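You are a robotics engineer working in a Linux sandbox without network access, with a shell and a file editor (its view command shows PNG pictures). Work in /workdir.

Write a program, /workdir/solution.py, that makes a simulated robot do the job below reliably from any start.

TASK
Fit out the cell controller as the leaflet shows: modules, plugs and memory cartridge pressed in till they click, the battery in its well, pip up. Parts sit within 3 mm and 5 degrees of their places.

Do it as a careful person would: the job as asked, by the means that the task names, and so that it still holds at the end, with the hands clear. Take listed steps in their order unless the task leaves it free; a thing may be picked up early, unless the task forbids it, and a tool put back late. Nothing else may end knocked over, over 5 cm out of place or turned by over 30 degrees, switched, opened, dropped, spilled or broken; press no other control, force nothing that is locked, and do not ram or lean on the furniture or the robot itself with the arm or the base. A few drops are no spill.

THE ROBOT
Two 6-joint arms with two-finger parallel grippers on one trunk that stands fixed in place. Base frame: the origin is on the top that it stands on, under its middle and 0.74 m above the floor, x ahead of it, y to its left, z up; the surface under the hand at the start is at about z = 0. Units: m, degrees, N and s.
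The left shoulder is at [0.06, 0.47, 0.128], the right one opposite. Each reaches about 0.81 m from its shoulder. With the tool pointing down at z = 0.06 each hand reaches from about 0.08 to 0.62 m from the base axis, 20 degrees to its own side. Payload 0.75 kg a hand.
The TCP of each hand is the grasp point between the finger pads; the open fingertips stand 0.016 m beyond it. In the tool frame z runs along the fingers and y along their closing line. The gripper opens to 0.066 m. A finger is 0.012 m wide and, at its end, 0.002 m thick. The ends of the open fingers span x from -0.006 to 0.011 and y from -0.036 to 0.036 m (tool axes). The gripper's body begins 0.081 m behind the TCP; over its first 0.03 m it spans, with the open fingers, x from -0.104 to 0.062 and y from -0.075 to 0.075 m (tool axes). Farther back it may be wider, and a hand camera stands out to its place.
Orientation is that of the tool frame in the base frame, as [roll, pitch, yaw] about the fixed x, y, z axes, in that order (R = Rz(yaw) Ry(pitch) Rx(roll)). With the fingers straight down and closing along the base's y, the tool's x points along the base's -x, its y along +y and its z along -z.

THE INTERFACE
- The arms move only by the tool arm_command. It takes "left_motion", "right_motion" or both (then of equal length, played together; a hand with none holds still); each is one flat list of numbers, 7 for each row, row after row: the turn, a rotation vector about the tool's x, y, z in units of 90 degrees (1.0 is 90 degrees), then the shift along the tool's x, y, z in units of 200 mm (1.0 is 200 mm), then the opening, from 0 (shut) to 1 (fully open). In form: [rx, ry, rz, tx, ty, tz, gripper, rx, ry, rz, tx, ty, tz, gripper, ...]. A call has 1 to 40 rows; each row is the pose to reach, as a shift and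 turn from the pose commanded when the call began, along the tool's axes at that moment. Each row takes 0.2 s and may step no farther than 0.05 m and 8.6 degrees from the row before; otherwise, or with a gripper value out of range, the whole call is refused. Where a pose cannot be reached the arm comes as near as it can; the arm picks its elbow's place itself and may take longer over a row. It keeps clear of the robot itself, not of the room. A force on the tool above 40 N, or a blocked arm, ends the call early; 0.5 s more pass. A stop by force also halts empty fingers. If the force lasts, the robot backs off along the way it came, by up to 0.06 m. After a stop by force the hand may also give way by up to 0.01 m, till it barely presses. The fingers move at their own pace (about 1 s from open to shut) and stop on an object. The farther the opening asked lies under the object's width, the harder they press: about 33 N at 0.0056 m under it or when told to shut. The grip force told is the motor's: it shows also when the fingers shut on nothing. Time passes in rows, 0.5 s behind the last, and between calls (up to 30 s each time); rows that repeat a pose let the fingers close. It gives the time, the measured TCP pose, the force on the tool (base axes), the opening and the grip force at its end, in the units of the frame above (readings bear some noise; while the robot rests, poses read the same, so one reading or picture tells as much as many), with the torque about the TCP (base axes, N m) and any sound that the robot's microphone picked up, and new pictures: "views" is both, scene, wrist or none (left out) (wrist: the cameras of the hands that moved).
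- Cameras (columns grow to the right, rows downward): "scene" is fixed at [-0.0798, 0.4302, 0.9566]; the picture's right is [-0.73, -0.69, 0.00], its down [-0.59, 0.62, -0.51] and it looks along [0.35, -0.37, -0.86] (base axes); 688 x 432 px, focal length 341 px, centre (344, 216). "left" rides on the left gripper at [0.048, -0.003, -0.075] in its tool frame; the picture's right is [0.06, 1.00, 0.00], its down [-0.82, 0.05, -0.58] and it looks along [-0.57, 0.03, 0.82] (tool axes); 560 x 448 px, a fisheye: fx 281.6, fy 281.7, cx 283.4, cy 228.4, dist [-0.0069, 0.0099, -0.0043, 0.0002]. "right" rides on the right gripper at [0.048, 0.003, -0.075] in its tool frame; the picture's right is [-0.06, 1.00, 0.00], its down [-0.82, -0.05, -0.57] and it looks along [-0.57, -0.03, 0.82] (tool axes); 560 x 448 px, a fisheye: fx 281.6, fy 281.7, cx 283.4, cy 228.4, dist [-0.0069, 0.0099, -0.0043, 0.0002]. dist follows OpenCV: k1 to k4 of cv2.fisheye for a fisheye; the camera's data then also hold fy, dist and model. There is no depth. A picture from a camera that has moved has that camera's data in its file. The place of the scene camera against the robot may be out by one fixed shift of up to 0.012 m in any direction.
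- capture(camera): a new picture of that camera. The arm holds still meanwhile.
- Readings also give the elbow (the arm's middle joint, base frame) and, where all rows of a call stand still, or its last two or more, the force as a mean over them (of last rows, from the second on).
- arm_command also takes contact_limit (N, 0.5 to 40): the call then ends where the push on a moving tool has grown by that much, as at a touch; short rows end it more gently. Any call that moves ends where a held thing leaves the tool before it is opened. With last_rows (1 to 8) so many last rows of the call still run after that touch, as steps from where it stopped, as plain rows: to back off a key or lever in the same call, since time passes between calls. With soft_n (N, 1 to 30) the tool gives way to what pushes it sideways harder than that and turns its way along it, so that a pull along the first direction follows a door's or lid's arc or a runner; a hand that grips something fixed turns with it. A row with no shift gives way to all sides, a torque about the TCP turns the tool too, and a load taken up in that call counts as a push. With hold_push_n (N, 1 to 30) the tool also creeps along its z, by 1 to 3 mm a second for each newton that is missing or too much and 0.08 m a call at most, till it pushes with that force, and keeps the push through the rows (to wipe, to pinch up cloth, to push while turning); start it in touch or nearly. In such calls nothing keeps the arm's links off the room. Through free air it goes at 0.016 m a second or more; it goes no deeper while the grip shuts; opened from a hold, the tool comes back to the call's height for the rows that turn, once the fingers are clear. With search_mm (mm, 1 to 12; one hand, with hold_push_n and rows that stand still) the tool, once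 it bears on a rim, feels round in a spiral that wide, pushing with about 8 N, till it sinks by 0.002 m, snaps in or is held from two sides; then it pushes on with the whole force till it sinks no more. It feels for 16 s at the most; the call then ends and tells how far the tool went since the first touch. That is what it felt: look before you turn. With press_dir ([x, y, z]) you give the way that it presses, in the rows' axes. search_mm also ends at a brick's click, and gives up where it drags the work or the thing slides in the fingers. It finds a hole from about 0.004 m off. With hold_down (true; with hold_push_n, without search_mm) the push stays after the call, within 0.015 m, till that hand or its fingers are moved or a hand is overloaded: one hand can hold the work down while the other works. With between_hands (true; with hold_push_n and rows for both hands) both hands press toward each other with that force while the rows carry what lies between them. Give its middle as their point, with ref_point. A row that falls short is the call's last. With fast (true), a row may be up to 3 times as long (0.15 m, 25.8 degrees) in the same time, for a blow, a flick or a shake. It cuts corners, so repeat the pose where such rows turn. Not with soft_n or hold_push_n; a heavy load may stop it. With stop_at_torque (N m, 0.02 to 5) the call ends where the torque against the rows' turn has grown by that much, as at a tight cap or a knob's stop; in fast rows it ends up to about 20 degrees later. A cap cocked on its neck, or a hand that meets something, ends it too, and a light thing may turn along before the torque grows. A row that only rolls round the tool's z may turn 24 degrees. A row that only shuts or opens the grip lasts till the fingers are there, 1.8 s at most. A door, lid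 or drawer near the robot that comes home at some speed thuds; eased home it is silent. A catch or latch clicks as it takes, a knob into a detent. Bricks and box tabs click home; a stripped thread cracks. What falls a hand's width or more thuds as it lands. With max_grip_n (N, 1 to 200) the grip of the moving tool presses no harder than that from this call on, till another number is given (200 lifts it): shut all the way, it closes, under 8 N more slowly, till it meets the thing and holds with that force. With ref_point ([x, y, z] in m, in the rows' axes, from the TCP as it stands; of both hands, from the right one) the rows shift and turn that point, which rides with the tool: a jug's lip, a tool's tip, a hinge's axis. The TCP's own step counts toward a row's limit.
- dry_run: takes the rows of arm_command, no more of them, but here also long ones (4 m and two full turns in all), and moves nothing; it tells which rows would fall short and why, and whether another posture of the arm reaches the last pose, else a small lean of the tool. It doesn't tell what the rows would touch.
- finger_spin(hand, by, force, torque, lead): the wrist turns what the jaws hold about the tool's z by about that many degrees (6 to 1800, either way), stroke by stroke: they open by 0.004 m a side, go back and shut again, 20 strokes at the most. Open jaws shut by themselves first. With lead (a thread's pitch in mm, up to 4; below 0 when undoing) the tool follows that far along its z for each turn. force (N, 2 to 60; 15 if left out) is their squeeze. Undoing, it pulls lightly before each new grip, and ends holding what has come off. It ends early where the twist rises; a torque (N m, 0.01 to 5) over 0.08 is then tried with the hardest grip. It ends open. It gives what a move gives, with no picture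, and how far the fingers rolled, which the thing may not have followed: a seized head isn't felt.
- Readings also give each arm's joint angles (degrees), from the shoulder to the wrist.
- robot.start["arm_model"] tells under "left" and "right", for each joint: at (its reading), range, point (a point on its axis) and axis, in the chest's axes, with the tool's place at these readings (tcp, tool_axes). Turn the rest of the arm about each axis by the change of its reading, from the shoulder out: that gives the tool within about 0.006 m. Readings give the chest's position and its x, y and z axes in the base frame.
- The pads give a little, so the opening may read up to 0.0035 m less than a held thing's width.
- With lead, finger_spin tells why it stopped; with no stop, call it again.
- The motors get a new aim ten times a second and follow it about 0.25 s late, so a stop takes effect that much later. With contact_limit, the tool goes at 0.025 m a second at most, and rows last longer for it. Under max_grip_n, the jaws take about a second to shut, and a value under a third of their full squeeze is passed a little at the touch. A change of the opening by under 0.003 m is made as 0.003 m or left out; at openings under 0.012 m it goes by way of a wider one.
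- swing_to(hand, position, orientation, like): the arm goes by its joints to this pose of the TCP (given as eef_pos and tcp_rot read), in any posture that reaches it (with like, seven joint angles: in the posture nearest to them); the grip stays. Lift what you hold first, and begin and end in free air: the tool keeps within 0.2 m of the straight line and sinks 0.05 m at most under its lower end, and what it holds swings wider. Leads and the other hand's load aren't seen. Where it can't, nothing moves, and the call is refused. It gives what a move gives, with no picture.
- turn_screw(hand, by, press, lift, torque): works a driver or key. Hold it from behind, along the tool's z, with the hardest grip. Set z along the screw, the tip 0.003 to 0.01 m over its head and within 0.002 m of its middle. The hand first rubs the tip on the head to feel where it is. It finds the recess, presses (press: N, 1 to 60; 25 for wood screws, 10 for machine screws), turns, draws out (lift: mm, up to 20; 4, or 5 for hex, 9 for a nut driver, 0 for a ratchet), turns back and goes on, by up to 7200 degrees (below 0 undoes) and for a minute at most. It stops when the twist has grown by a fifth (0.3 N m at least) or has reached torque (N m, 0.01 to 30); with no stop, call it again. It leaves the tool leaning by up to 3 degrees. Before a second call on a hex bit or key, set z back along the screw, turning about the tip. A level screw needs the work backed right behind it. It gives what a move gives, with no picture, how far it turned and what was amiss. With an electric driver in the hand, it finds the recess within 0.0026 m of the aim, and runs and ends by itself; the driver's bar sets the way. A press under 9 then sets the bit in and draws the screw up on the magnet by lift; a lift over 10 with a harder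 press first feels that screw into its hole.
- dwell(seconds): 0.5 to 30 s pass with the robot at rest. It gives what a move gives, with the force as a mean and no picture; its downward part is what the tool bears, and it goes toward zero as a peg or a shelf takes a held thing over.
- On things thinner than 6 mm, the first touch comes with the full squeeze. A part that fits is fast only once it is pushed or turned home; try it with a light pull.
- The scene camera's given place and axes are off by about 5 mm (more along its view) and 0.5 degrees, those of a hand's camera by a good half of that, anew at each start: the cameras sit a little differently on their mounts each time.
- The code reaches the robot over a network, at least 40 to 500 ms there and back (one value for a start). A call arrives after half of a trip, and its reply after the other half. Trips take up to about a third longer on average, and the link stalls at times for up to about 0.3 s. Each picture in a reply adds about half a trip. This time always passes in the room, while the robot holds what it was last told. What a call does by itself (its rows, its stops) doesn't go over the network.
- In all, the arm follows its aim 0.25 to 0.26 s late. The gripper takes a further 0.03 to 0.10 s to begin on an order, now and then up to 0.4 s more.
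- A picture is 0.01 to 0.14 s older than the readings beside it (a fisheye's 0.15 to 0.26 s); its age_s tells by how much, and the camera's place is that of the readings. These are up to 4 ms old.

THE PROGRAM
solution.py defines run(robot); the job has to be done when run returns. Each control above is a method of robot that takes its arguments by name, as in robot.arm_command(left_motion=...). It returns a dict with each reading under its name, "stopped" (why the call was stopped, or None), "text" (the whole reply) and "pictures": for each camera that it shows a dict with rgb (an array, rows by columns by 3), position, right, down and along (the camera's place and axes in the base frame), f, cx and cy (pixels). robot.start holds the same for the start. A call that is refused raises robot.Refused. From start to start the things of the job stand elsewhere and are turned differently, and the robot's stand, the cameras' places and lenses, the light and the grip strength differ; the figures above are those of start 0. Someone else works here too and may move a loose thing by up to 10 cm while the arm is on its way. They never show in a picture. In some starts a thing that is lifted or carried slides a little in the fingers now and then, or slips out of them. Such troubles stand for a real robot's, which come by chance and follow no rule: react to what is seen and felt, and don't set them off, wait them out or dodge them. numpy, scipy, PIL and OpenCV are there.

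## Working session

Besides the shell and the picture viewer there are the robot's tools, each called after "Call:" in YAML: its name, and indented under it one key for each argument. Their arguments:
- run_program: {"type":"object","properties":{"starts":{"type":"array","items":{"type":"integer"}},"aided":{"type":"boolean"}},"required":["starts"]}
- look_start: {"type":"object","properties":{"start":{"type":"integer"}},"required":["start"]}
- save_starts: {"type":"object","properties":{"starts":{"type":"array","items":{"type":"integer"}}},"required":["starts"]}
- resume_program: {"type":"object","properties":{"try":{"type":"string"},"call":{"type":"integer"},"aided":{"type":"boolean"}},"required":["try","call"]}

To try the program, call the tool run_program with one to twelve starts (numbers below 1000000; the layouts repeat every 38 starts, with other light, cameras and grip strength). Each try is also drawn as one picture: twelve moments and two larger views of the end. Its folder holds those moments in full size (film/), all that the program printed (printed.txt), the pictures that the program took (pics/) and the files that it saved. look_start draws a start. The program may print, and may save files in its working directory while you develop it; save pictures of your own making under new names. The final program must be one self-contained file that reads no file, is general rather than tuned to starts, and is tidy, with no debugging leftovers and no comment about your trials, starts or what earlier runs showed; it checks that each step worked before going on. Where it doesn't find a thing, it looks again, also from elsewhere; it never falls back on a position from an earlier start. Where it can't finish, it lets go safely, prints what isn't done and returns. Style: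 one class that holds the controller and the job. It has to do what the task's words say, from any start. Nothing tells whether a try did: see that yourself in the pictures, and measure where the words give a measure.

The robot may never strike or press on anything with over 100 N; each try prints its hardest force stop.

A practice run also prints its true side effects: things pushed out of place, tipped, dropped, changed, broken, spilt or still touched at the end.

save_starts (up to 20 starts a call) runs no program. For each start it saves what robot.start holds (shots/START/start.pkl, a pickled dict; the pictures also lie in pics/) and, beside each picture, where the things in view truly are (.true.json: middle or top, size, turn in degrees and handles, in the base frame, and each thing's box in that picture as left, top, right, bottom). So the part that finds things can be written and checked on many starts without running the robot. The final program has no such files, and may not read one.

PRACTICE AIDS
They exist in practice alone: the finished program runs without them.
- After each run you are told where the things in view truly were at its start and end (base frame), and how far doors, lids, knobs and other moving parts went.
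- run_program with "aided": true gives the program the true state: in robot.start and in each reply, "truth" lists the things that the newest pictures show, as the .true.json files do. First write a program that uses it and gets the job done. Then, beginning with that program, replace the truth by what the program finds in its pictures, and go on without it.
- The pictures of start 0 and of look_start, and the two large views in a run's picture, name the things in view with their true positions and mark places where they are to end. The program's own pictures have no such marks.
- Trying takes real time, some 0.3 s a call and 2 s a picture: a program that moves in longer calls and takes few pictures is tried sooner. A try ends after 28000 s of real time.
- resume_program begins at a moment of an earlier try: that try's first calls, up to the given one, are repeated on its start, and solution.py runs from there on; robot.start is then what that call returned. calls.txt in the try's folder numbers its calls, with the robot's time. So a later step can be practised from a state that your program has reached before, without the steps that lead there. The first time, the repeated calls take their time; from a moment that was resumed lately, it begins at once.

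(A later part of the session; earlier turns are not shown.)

View /workdir/tmp/m.png

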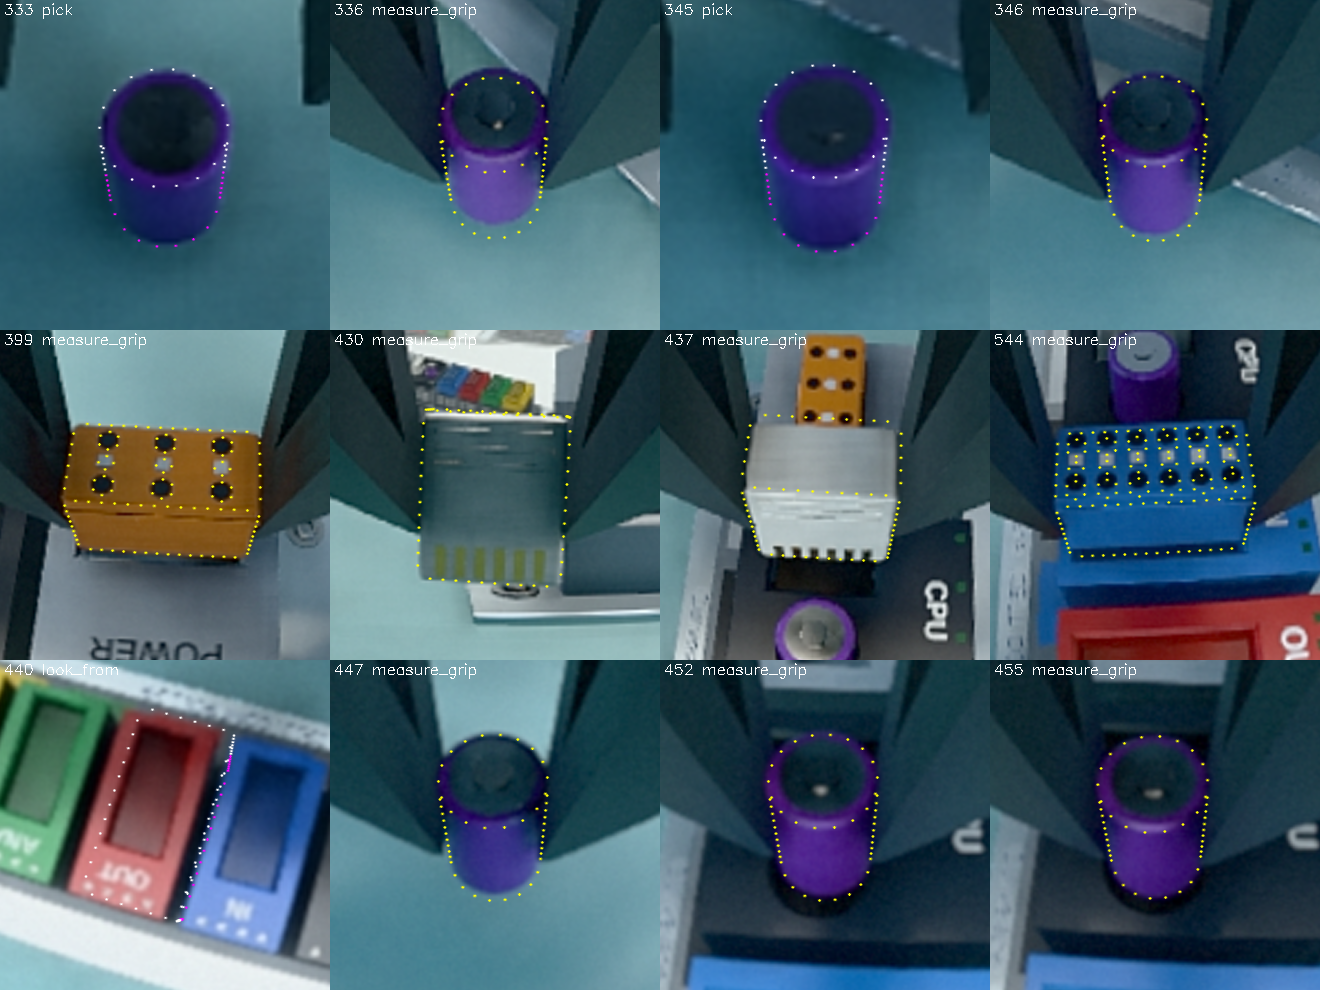

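```bash
cd /workdir && ls && wc -l src/*.py dev/*.py && cat src/a_head.py src/b_arm.py
```

```text
__pycache__
dev
pics
runs
shots
solution.py
src
start0
tmp
   196 src/a_head.py
   277 src/b_arm.py
   202 src/c_eye.py
   177 src/d_parts.py
   216 src/e_find.py
   134 src/f_plan.py
   287 src/g_work.py
    19 dev/b1.py
    71 dev/base0.py
    30 dev/cal1.py
    44 dev/cal2.py
    41 dev/cal3.py
    11 dev/cal4.py
    30 dev/col1.py
    16 dev/devbase.py
    18 dev/e1.py
    34 dev/e2.py
    28 dev/e3.py
    40 dev/e4.py
    63 dev/e5.py
    32 dev/e5run.py
    58 dev/e6.py
    21 dev/e6run.py
    57 dev/e7.py
    28 dev/e7run.py
    30 dev/e8run.py
    26 dev/e9run.py
    38 dev/fit0.py
    89 dev/fit1.py
    16 dev/fr1.py
    12 dev/fr2.py
     8 dev/lg.py
    23 dev/mkres.py
    17 dev/mont.py
    51 dev/off.py
    19 dev/p1.py
    24 dev/p2.py
    19 dev/p3.py
    13 dev/p4.py
    18 dev/p5.py
    17 dev/q1.py
    12 dev/q2.py
    12 dev/q3.py
    26 dev/q4.py
    13 dev/q5.py
    21 dev/q6.py
     9 dev/r1.py
    11 dev/r10.py
    10 dev/r2.py
    10 dev/r3.py
    26 dev/r4.py
    12 dev/r5.py
     9 dev/r6.py
    36 dev/r7.py
     7 dev/r8.py
    23 dev/r9.py
    94 dev/rackba.py
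    48 dev/rackba2.py
    10 dev/s1.py
    12 dev/t1.py
     3 dev/t10.py
    25 dev/t11run.py
    25 dev/t12run.py
    20 dev/t13.py
    17 dev/t14.py
    34 dev/t15.py
     4 dev/t16.py
    12 dev/t17.py
    22 dev/t2.py
    23 dev/t3run.py
    19 dev/t4.py
    34 dev/t5.py
    15 dev/t6.py
    22 dev/t7run.py
    37 dev/t8.py
    19 dev/t9.py
    51 dev/trace.py
    31 dev/vis0.py
  3364 total
"""Fits out the cell controller: modules, battery, cartridge and plugs, in the leaflet's order."""
import cv2
import numpy as np
from scipy.spatial.transform import Rotation

MM = 0.001
HANDS = ("left", "right")
X, Y, Z = np.eye(3)

# The arms. Joint angles are in degrees, with the right arm's signs.
SHOULDER = {"left": np.array([0.06, 0.47, 0.128]), "right": np.array([0.06, -0.47, 0.128])}
JOINT_AXES = (2, 1, 1, 0, 1, 0)
LINKS = np.array([(0, 0, 0), (0.05955, 0, 0.3), (0.3, 0, 0), (0, 0, 0), (0, 0, 0), (0.1997, 0, 0)])
FLANGE = np.array([[0, 0, 1.0], [0, 1, 0], [-1, 0, 0]])
DOWN = np.diag([-1.0, 1.0, -1.0])
JOINT_MIN = np.array([-165, -80, 15, -115, 14, -168])
JOINT_MAX = np.array([165, 65, 170, 115, 121, 168])
SOFTNESS = np.array([0.2, 0.153, 0.127, 0.6, 0.3, 0.5])  # degrees per N m
FRICTION = np.array([0.11, 0.12, 0.38, 0.16, 0.2, 0.15])  # degrees of lag, unloaded
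BACKLASH = np.array([0.02, 0.04, 0.1, 0.1, 0.09, 0.05])
RUN_UP = np.array([0.15, 0.2, 0.3, 0.3, 0.3, 0.25])  # degrees that take up both
# Spread of what is calibrated for each arm: joint offsets, camera mount, seat of the arm.
ARM_SPREAD = np.array([1.2, 0.7, 0.7, 3, 2, 4] + [2, 2.5, 4, 0.25, 0.25, 0.2] + [1, 1.5, 1, 0.3, 0.3, 0.01])
TWIST_UNIT = np.array([MM] * 3 + [np.pi / 180] * 3)

# The hand, in mm along the tool's axes. A finger's sections: z, x from, x to, y from, y to (beyond its pad).
FINGER = np.array([(16.5, -3, 6.5, 0, 2.5), (0, -8.5, 9, 0.5, 10), (-20, -15, 15, 2, 19), (-35, -21, 22, 3, 26),
                   (-52, -28, 29, 4, 33), (-80, -35, 28, 5, 33)], float)
# The rest: outline in x and z, half its width in y, and how densely it is sampled.
HAND_BODY = (([(-36, -80), (26, -80), (26, -112), (-36, -112)], 75, 14),
             ([(-36, -105), (-55, -100), (-86, -82), (-113, -122), (-80, -142), (-36, -128)], 23, 12),
             ([(26, -84), (40, -78), (52, -73), (62, -88), (46, -96), (26, -91)], 9, 10),
             ([(-40, -112), (32, -112), (32, -235), (-40, -235)], 38, 26))

# The parts: size in mm when upright, with the longer side along y; colour; height of the coloured cap.
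PARTS = {"power module": ((44, 52, 58), "light", 18), "processor module": ((44, 52, 58), "dark", 18),
         "input module": ((26, 52, 58), "blue", 18), "output module": ((26, 52, 58), "red", 18),
         "analogue module": ((26, 52, 58), "green", 18), "safety module": ((26, 52, 58), "yellow", 18),
         "backup battery": ((14, 14, 25), "purple", 25), "orange supply plug": ((14, 30, 20), "orange", 20),
         "memory cartridge": ((12, 22, 26), "white", 26), "blue terminal plug": ((14, 32, 20), "blue", 20),
         "red terminal plug": ((14, 32, 20), "red", 20), "green terminal plug": ((14, 32, 20), "green", 20),
         "yellow terminal plug": ((14, 32, 20), "yellow", 20)}
HALF = {name: np.array(part[0]) * MM / 2 for name, part in PARTS.items()}
CORNERS = np.array([(x, y, z) for x in (-1, 1) for y in (-1, 1) for z in (-1, 1)], float)

# How a part may rest: the turn from upright.
RESTS = {"upright": np.eye(3), "side": np.array([[0, 0, -1.0], [0, 1, 0], [1, 0, 0]]),
         "edge": np.array([[1.0, 0, 0], [0, 0, -1], [0, 1, 0]]), "head": np.diag([1.0, -1, -1])}

# Colours are told apart by linear scores of a pixel's tint: red less green, blue less green, and green, against the table.
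COLOURS = {"table": (0, 0, 0, 0), "grey": (94, 50, -18, -7.7), "blue": (19, 126, 7, -10.5), "red": (117, 52, -25, -19.7),
           "green": (-26, -33, -4, -8.3), "yellow": (44, -23, -15, -11.6), "orange": (104, 15, -28, -20.3),
           "purple": (79, 112, -12, -13.2)}

# The rack, in mm: x along the slots, y from the labels to the back, z up from the table.
SLOTS = {"power": -86.5, "processor": -37.5, "input": 2.5, "output": 33.5, "analogue": 64.5, "safety": 95.5}
SLOT_WIDTHS = (44, 44, 26, 26, 26, 26)
LABELS = ("light", "dark", "blue", "red", "green", "yellow")
RACK_TOP, RACK_FLOOR, MODULE_TOP = 22.3, 12.2, 70.2
# Where each part belongs: its slot, the place of its middle from that slot's, and its turn.
SEATS = {"power module": ("power", 0, 0, 41.2, 0), "processor module": ("processor", 0, 0, 41.2, 0),
         "input module": ("input", 0, 0, 41.2, 0), "output module": ("output", 0, 0, 41.2, 0),
         "analogue module": ("analogue", 0, 0, 41.2, 0), "safety module": ("safety", 0, 0, 41.2, 0),
         "backup battery": ("processor", 10.8, -6.7, 75, 0), "orange supply plug": ("power", 0, -8, 72.2, 90),
         "memory cartridge": ("processor", -9.5, -6.7, 75.2, 0), "blue terminal plug": ("input", 0, -6.1, 72.2, 0),
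         "red terminal plug": ("output", 0, -6.1, 72.2, 0), "green terminal plug": ("analogue", 0, -6.1, 72.2, 0),
         "yellow terminal plug": ("safety", 0, -6.1, 72.2, 0)}
# How far below its top the fingertips take an upright part, in mm.
GRIP_DEPTH = {"module": 26, "battery": 9, "plug": 8.5, "cartridge": 13}
# A part is turned a quarter by taking it with the hand at one of these tilts and setting it down at the other.
TURNING_TILTS = (35, -55)
# The step in red, green and blue on passing into an area of that colour.
STEPS = {"blue": (-1, 0, 1), "red": (1, -0.5, -0.5), "green": (-0.6, 1, -0.4), "yellow": (0.6, 0.4, -1),
         "light": (1, 1, 1), "dark": (-1, -1, -1), "metal": (1, -0.5, -0.5), "white": (-1, 0, 1), "any": (0, 0, 0)}


def pose(position=(0, 0, 0), axes=np.eye(3)):
    T = np.eye(4)
    T[:3, :3], T[:3, 3] = axes, position
    return T


def inv(T):
    return pose(-T[:3, :3].T @ T[:3, 3], T[:3, :3].T)


def apply(T, points):
    return points @ T[:3, :3].T + T[:3, 3]


def unit(v):
    return v / (np.linalg.norm(v, axis=-1, keepdims=True) + 1e-12)


def turn(axis, degrees):
    return cv2.Rodrigues(np.radians(degrees) * np.asarray(axis, float))[0]


def from_twist(twist):
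    return pose(twist[:3], cv2.Rodrigues(np.asarray(twist[3:], float))[0])


def to_twist(T):
    return np.r_[T[:3, 3], Rotation.from_matrix(T[:3, :3]).as_rotvec()]


def adjoint(T):
    A = np.zeros((6, 6))
    A[:3, :3] = A[3:, 3:] = T[:3, :3]
    A[:3, 3:] = np.cross(T[:3, 3], T[:3, :3].T).T
    return A


def spread(sigmas, T=np.eye(4)):
    """Covariance of a twist, from its sigmas in mm and degrees along the axes of T."""
    A = adjoint(T) * (TWIST_UNIT * sigmas)
    return A @ A.T


def heading(v):
    return np.degrees(np.arctan2(v[1], v[0]))


def chain(q):
    """Joint points, joint axes and tool pose, from the shoulder."""
    point, R, points, axes = np.zeros(3), np.eye(3), [], []
    for axis, angle, link in zip(JOINT_AXES, q - (0, 0, 90, 0, 0, 0), LINKS):
        points.append(point)
        axes.append(R[:, axis])
        R = R @ turn((X, Y, Z)[axis], angle)
        point = point + R @ link
    return np.array(points), np.array(axes), pose(point, R @ FLANGE)


def solve_joints(T):
    """Joint angles for a tool pose given from the shoulder; the arm stretches where that is too far."""
    wrist = T[:3, 3] - LINKS[5, 0] * T[:3, 2]
    out, far = np.hypot(*wrist[:2]), np.linalg.norm(wrist)
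    upper, fore = np.linalg.norm(LINKS[1]), LINKS[2, 0]
    lean = np.arctan2(out, wrist[2]) - np.arccos(min(1, (upper ** 2 + far ** 2 - fore ** 2) / (2 * upper * far)))
    shoulder = np.degrees(lean - np.arctan2(LINKS[1, 0], LINKS[1, 2]))
    forearm = np.degrees(np.arctan2(out - upper * np.sin(lean), wrist[2] - upper * np.cos(lean)))
    M = (turn(Z, heading(wrist)) @ turn(Y, forearm - 90)).T @ T[:3, :3] @ FLANGE.T
    wrist_angles = np.arctan2(M[1, 0], -M[2, 0]), np.arccos(np.clip(M[0, 0], -1, 1)), np.arctan2(M[0, 1], M[0, 2])
    return np.r_[heading(wrist), shoulder, forearm - shoulder, np.degrees(wrist_angles)]


def outline(x0, x1, y0, y1, z, colour="any", step=4):
    """Edge samples round a rectangle given in mm: point, direction, way inward and colour step."""
    corners = np.array([(x0, y0, z), (x1, y0, z), (x1, y1, z), (x0, y1, z)], float)
    return np.vstack([edge(a, b, np.cross(Z, b - a), colour, step) for a, b in zip(corners, np.roll(corners, -1, 0))])


def edge(a, b, inward, colour="any", step=4):
    length = np.linalg.norm(b - a)
    count = max(1, int((length - 2) / step))
    points = (a + b) / 2 + np.outer((np.arange(count) - (count - 1) / 2) * step, (b - a) / length)
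    return np.c_[points * MM, np.tile(np.r_[unit(b - a), unit(inward), unit(np.array(STEPS[colour], float))], (count, 1))]


def circle(x, y, z, radius, colour="any", count=8):
    """Edge samples round a circle given in mm."""
    outward = np.array([turn(Z, 360 * i / count)[:, 0] for i in range(count)])
    step = np.tile(unit(np.array(STEPS[colour], float)), (count, 1))
    return np.c_[((x, y, z) + radius * outward) * MM, np.cross(Z, outward), -outward, step]


def box(x0, x1, y0, y1, z0, z1):
    return np.array([(x0, y0, z0), (x1, y1, z1)]) * MM


def moved_edges(T, edges):
    return np.c_[apply(T, edges[:, :3]), edges[:, 3:6] @ T[:3, :3].T, edges[:, 6:9] @ T[:3, :3].T, edges[:, 9:]]


def levelled(axes):
    """The nearest axes of which one is upright."""
    up = axes[:, np.argmax(abs(axes[2]))]
    lean = np.cross(up * np.sign(up[2]), Z)
    return turn(unit(lean), np.degrees(np.arcsin(np.linalg.norm(lean)))) @ axes


def resampled(points, step):
    """Points along a polyline, no farther apart than step."""
    points = np.asarray(points, float)
    runs = [np.linspace(a, b, int(np.ceil(np.linalg.norm(b - a) / step)), endpoint=False) for a, b in zip(points, points[1:])]
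    return np.vstack(runs + [points[-1:]])


LEAFLET_FACE = pose((0, -0.0965, 0), turn(X, 63))


class Trouble(Exception):
    """A step has not worked."""


class Fitter:
    def __init__(self, robot):
        self.robot = robot
        self.reply = robot.start
        self.random = np.random.default_rng(0)
        self.errors = {h: np.zeros(18) for h in HANDS}
        self.covariance = np.diag(np.r_[ARM_SPREAD, ARM_SPREAD, 100, 100, 20] ** 2)
        self.mount = {h: inv(self.told_pose(h)) @ self.told_camera(robot.start["pictures"][h]) for h in HANDS}
        self.reading = {h: self.told_joints(h) for h in HANDS}
        self.command = {h: self.reading[h].copy() for h in HANDS}
        self.way = {h: np.zeros(6) for h in HANDS}
        self.lash = {h: np.zeros(6) for h in HANDS}
        self.opening = {h: 1.0 for h in HANDS}
        self.table_colour = {h: np.float32([120, 166, 170]) for h in HANDS}
        self.finger_points, self.body_points = self.hand_model()
        self.adrift = set(HANDS)  # arms whose command is not known
        self.working = "right"  # the arm that is not parked
        self.sightings = []
        self.rack = self.leaflet = None
        self.where = {}  # poses of the parts that stand or lie somewhere
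        self.last_seen = {}  # places of the parts that have gone missing
        self.inspected, self.tumbled, self.fitted = set(), set(), []
        self.load = None  # the part in the working hand
        self.grip = self.first_grip = self.origin = None
        self.snapped = False

    # ---------------------------------------------------------------- where the arms are

    def told_pose(self, hand):
        axes = Rotation.from_euler("xyz", self.reply[hand + "_tcp_rot"], degrees=True).as_matrix()
        return pose(self.reply[hand + "_eef_pos"], axes)

    def told_joints(self, hand):
        return solve_joints(pose(-SHOULDER[hand]) @ self.told_pose(hand))

    @staticmethod
    def told_camera(picture):
        u, _, vt = np.linalg.svd(np.array([picture["right"], picture["down"], picture["along"]]).T)
        return pose(picture["position"], u @ vt)

    def seat(self, hand):
        return pose(SHOULDER[hand]) @ from_twist(self.errors[hand][12:] * TWIST_UNIT)

    def lens(self, hand):
        """The camera in the tool's frame."""
        return self.mount[hand] @ from_twist(self.errors[hand][6:12] * TWIST_UNIT)

    def joints(self, hand):
        """The true joint angles."""
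        return self.reading[hand] + self.lash[hand] + self.errors[hand][:6]

    def tool(self, hand, q=None):
        return self.seat(hand) @ chain(self.joints(hand) if q is None else q)[2]

    def joints_for(self, hand, T):
        return solve_joints(inv(self.seat(hand)) @ T)

    def within_reach(self, hand, q):
        read = q - self.errors[hand][:6]
        return bool(np.all(read > JOINT_MIN) and np.all(read < JOINT_MAX))

    # ---------------------------------------------------------------- moving

    def take(self, reply):
        self.reply = reply
        self.snapped |= any("snap" in line or "click" in line for line in reply["text"].splitlines() if line.startswith("heard"))
        for hand in HANDS:
            now = self.told_joints(hand)
            self.lash[hand] = np.clip(self.lash[hand] - (now - self.reading[hand]), -BACKLASH, BACKLASH)
            self.reading[hand] = now
        return reply

    def order_for(self, hand, q, way, force=np.zeros(3)):
        """The joint command that brings the soft joints to q, moving that way and pressing with that force."""
        points, axes, T = chain(q)
        loads = ((7.8, (points[1] + points[2]) / 2, 2), (7.4, (points[2] + points[4]) / 2, 3),
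                 (8.8, T[:3, 3] - 0.11 * T[:3, 2], 6))
        torque = (np.cross(T[:3, 3] - points, -force) * axes).sum(1)
        for weight, centre, carriers in loads:
            torque[:carriers] += (np.cross(centre - points, -weight * Z) * axes).sum(1)[:carriers]
        lag = FRICTION + BACKLASH + np.array([0, 0.09, 0, 0, 0, 0]) * abs(torque)
        return q - self.errors[hand][:6] - SOFTNESS * torque + lag * way

    def rows(self, hand, orders):
        """Joint commands as the rows of a call."""
        back, rows, turned = inv(chain(self.command[hand])[2]), [], np.zeros(3)
        for order in orders:
            twist = to_twist(back @ chain(order)[2])
            turned = min(twist[3:], twist[3:] - 2 * np.pi * unit(twist[3:]), key=lambda v: np.linalg.norm(v - turned))
            rows += [*turned / (np.pi / 2), *twist[:3] / 0.2, self.opening[hand]]
        return {hand + "_motion": [float(v) for v in rows]}

    def send(self, hand, wanted, views="none", **options):
        """Plays joint commands, in as many rows and calls as they need; tells whether all were played."""
        orders = [self.command[hand]]
        for order in wanted:
            step = to_twist(inv(chain(orders[-1])[2]) @ chain(order)[2])
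            count = 1 + int(max(np.linalg.norm(step[:3]) / 0.047, np.linalg.norm(step[3:]) / 0.144))
            orders += list(np.linspace(orders[-1], order, count + 1)[1:])
        for first in range(1, len(orders), 40):
            part = orders[first:first + 40]
            self.take(self.robot.arm_command(views=views if first + 40 >= len(orders) else "none", **self.rows(hand, part), **options))
            self.command[hand] = part[-1]
            if self.reply["stopped"] or "out of reach" in self.reply["text"]:
                self.command[hand] = self.order_for(hand, self.joints(hand), 0)
                self.adrift.add(hand)
                return False
        return True

    def accepted(self, hand, path):
        """Whether the robot would go along that path to its end."""
        orders = [self.order_for(hand, path[int(i)], 0) for i in np.linspace(0, len(path) - 1, 40)]
        return "fall short" not in self.robot.dry_run(**self.rows(hand, orders))["text"]

    def follow(self, hand, path, speed=1.0, **options):
        """Moves along a dense list of joint angles that begins where the arm is, easing to a halt."""
        poses = [chain(q)[2] for q in path]
        steps = np.array([to_twist(inv(a) @ b) for a, b in zip(poses, poses[1:])])
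        cost = np.maximum(np.linalg.norm(steps[:, :3], axis=1) / 0.034, np.linalg.norm(steps[:, 3:], axis=1) / 0.115)
        length = np.r_[0, np.cumsum(cost / speed + 1e-9)]
        marks = np.linspace(0, 1, int(np.ceil(length[-1] + 0.5)) + 1)[1:]
        marks = np.r_[marks[:-1], 1 - 0.5 * marks[0], 1 - 0.15 * marks[0], 1, 1] * length[-1]
        orders, anchor = [], path[0]
        for q in np.array([np.interp(marks, length, column) for column in np.transpose(path)]).T:
            moved = abs(q - anchor) > 0.06
            self.way[hand] = np.where(moved, np.sign(q - anchor), self.way[hand])
            anchor = np.where(moved, q, anchor)
            orders.append(self.order_for(hand, q, self.way[hand]))
        return self.send(hand, orders, **options)

    def line(self, hand, start, end, count=12):
        twist = to_twist(inv(start) @ end)
        return [self.joints_for(hand, start @ from_twist(twist * s)) for s in np.linspace(0, 1, count + 1)]

    def slide(self, hand, T, speed=0.5, **options):
        self.resume_control(hand)
        return self.follow(hand, self.line(hand, self.tool(hand), T), speed, **options)

    def settle(self, hand, q, way, **options):
        """Comes to q with each joint moving the given way, so that friction and backlash act alike each time."""
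        orders = [self.order_for(hand, q - way * RUN_UP, -way)] * 2
        orders += [self.order_for(hand, q - share * way * RUN_UP, way) for share in (1, 0.6, 0.3, 0.1, 0, 0)]
        self.way[hand] = way
        self.require(self.send(hand, orders, **options))

    def set_fingers(self, hand, width):
        self.resume_control(hand)
        self.opening[hand] = float(min(width / 0.066, 1))
        self.send(hand, [self.command[hand]] * 2)

    def resume_control(self, hand):
        """After a stop, gives the arm an absolute aim where it stands, so that its command is known again."""
        if hand not in self.adrift:
            return
        self.command[hand] = self.order_for(hand, self.joints(hand), 0)
        T = pose(SHOULDER[hand]) @ chain(self.command[hand])[2]
        angles = Rotation.from_matrix(T[:3, :3]).as_euler("xyz", degrees=True)
        self.take(self.robot.swing_to(hand=hand, position=T[:3, 3].tolist(), orientation=angles.tolist()))
        self.way[hand] = np.zeros(6)
        self.adrift.discard(hand)

    # ---------------------------------------------------------------- keeping clear

    @staticmethod
    def hand_model():
        sections = resampled(FINGER, 9)
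        finger = [(x, y, z) for z, x0, x1, y0, y1 in sections for y in (y0, y1) for x in np.linspace(x0, x1, 2 + int((x1 - x0) / 14))]
        body = [(x, y, z) for profile, half, step in HAND_BODY for x, z in resampled(profile + profile[:1], step)
                for y in np.linspace(-half, half, 2 + int(2 * half / step))]
        return np.array(finger) * MM, np.array(body) * MM

    def fingers(self, width):
        one = self.finger_points + width / 2 * Y
        return one, one * (1, -1, 1)

    def obstacles(self, hand, ignore=()):
        """What the hand has to keep clear of, as prisms: inverse poses, half sizes and corner radii."""
        prisms = [(pose(), (0, 0, 0.055), 0.052), (pose(), (0, 0, 0.125), 0.042), (pose(), (0, 0, 1), 0.026)]
        for side in HANDS:
            foot = pose(SHOULDER[side] * (1, 1, 0))
            prisms += [(foot, (0, 0, 0.022), 0.103), (foot, (0, 0, 0.17), 0.066)]
        prisms.append((self.parking(HANDS[hand == "left"]) @ pose((-0.025, 0, -0.11)), (0.09, 0.078, 0.13), 0))
        if self.rack is not None:
            prisms += [(self.rack @ pose((0, -0.004, 0)), (0.116, 0.038, RACK_TOP * MM), 0),
                       (self.rack @ pose((0, -0.0025, 0)), (0.14, 0.053, 0.005), 0),
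                       (pose(self.rack[:3, 3] + 0.88 * Y), (2, 0.2, 1), 0), (pose(self.rack[:3, 3] + 0.75 * X), (0.2, 2, 1), 0)]
        if self.leaflet is not None:
            prisms += [(self.leaflet @ LEAFLET_FACE @ pose((0, 0.15, -0.02)), (0.22, 0.16, 0.028), 0),
                       (self.leaflet @ pose((0, 0.01, 0)), (0.22, 0.1, 0.02), 0),
                       (self.leaflet @ pose((0, 0.05, 0.08)), (0.22, 0.06, 0.08), 0)]
        prisms += [(T, HALF[name], 0) for name, T in self.where.items() if name not in ignore]
        if set(self.missing()) - set(ignore):
            prisms.append((pose(), (1, 1, 0.06), 0))
        return np.array([inv(p[0]) for p in prisms]), np.array([p[1] for p in prisms]), np.array([p[2] for p in prisms])

    def clearance(self, hand, q, obstacles, width=0.066, load=None):
        """How much nearer the arm could come to anything; load: points of a held part in the tool's frame."""
        points, _, T = chain(q)
        local = np.vstack([*self.fingers(width), self.body_points] + ([] if load is None else [load]))
        margin = np.clip(0.0015 + 0.05 * (0.016 - local[:, 2]), 0.0015, 0.006)
        local = apply(T, local)
        upper = unit(points[2])
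        folded = np.linalg.norm(local - np.outer(np.clip(local @ upper, 0, 0.26), upper), axis=1).min() - 0.04
        cloud = apply(self.seat(hand), np.vstack([local, np.linspace(points[4], points[2], 10)]))
        margin = np.r_[margin, [0.04] * 10]
        places, halves, radii = obstacles
        middle = apply(self.seat(hand) @ T, -0.1 * Z)
        near = np.linalg.norm(np.maximum(abs(places[:, :3, :3] @ middle + places[:, :3, 3]) - halves, 0), axis=1) - radii
        near = (near < 0.21) | (halves[:, 2] > 0.1)
        beyond = np.maximum(abs(places[near, :3, :3] @ cloud.T + places[near, :3, 3:]) - halves[near, :, None], 0)
        across = np.maximum(np.hypot(beyond[:, 0], beyond[:, 1]) - radii[near, None], 0)
        gaps = np.minimum(np.hypot(across, beyond[:, 2]).min(0), cloud[:, 2])
        return min((gaps - margin).min(), folded)

    @staticmethod
    def bulk(name, grip):
        return apply(grip, np.array([(x, y, z) for x in (-1, 0, 1) for y in (-1, -0.5, 0, 0.5, 1) for z in (-1, 0, 1)]) * HALF[name])

    @staticmethod
    def distance(point, obstacles):
        places, halves, radii = obstacles
        beyond = np.maximum(abs(places[:, :3, :3] @ point + places[:, :3, 3]) - halves, 0)
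        return np.hypot(np.maximum(np.hypot(beyond[:, 0], beyond[:, 1]) - radii, 0), beyond[:, 2]).min()

    def on_table(self, point, margin=0.0):
        x, y, _ = point - self.rack[:3, 3]
        return -0.1 + margin < point[0] and x < 0.55 - margin and abs(y) < 0.62 - margin

    def route(self, hand, start, goal, obstacles, width=0.066, load=None):
        """A clear way between two sets of joint angles: direct, or else over the top."""
        ends = [self.clearance(hand, q, obstacles, width, load) for q in (start, goal)]
        poses = self.tool(hand, start), self.tool(hand, goal)
        low, high = JOINT_MIN + self.errors[hand][:6], JOINT_MAX + self.errors[hand][:6]
        scale = np.array([1, 1, 1, 0.6, 0.6, 0.3])
        for room in (0.02, 0.004):
            for rise, pull in ((0, 0), (0.03, 0), (0.07, 0), (0.07, 0.3), (0.14, 0.3), (0.2, 0.6), (0.3, 0.9), (0.3, 0.2)):
                top = min(max(T[2, 3] for T in poses) + rise, 0.36)
                vias = [self.joints_for(hand, pose((pull * (0.26 - T[0, 3]), 0, max(top - T[2, 3], 0))) @ T) for T in poses]
                stops = [start, *np.clip(vias, low, high), goal] if rise else [start, goal]
                path = resampled(stops * scale, 2.0) / scale
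                count = np.arange(len(path))
                wanted = np.minimum(room, np.minimum(ends[0] + room / 10 * count, ends[1] + room / 10 * count[::-1]) - 0.002)
                if all(self.clearance(hand, path[i], obstacles, width, load) > wanted[i] for i in self.random.permutation(count)):
                    return path
        return None

    def travel(self, hand, T, **options):
        self.resume_control(hand)
        path = self.route(hand, self.joints(hand), self.joints_for(hand, T), self.obstacles(hand),
                          max(0.066 * self.opening[hand], self.reply[hand + "_grip_width"]),
                          self.load and self.bulk(self.load, self.grip))
        if path is None:
            raise Trouble("there is no clear way")
        self.require(self.follow(hand, path, **options))

    @staticmethod
    def parking(hand):
        return pose((0.25, SHOULDER[hand][1], 0.25), DOWN)

    def take_turn(self, hand):
        """Parks the other arm."""
        if hand != self.working:
            self.travel(self.working, self.parking(self.working))
            self.working = hand
        self.resume_control(hand)

    def widen(self, hand, width):
        """Sets the opening for the next journey; rises first where the fingers have no room for it."""
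        if width > self.reply[hand + "_grip_width"] + 0.003 and self.tool(hand)[2, 3] < 0.14:
            if self.clearance(hand, self.joints(hand), self.obstacles(hand), width) < 0.002:
                self.require(self.slide(hand, pose(0.05 * Z) @ self.tool(hand)))
        self.opening[hand] = float(min(width / 0.066, 1))

    def require(self, done):
        if not done:
            raise Trouble(self.reply["stopped"] or "the arm has fallen short")
```

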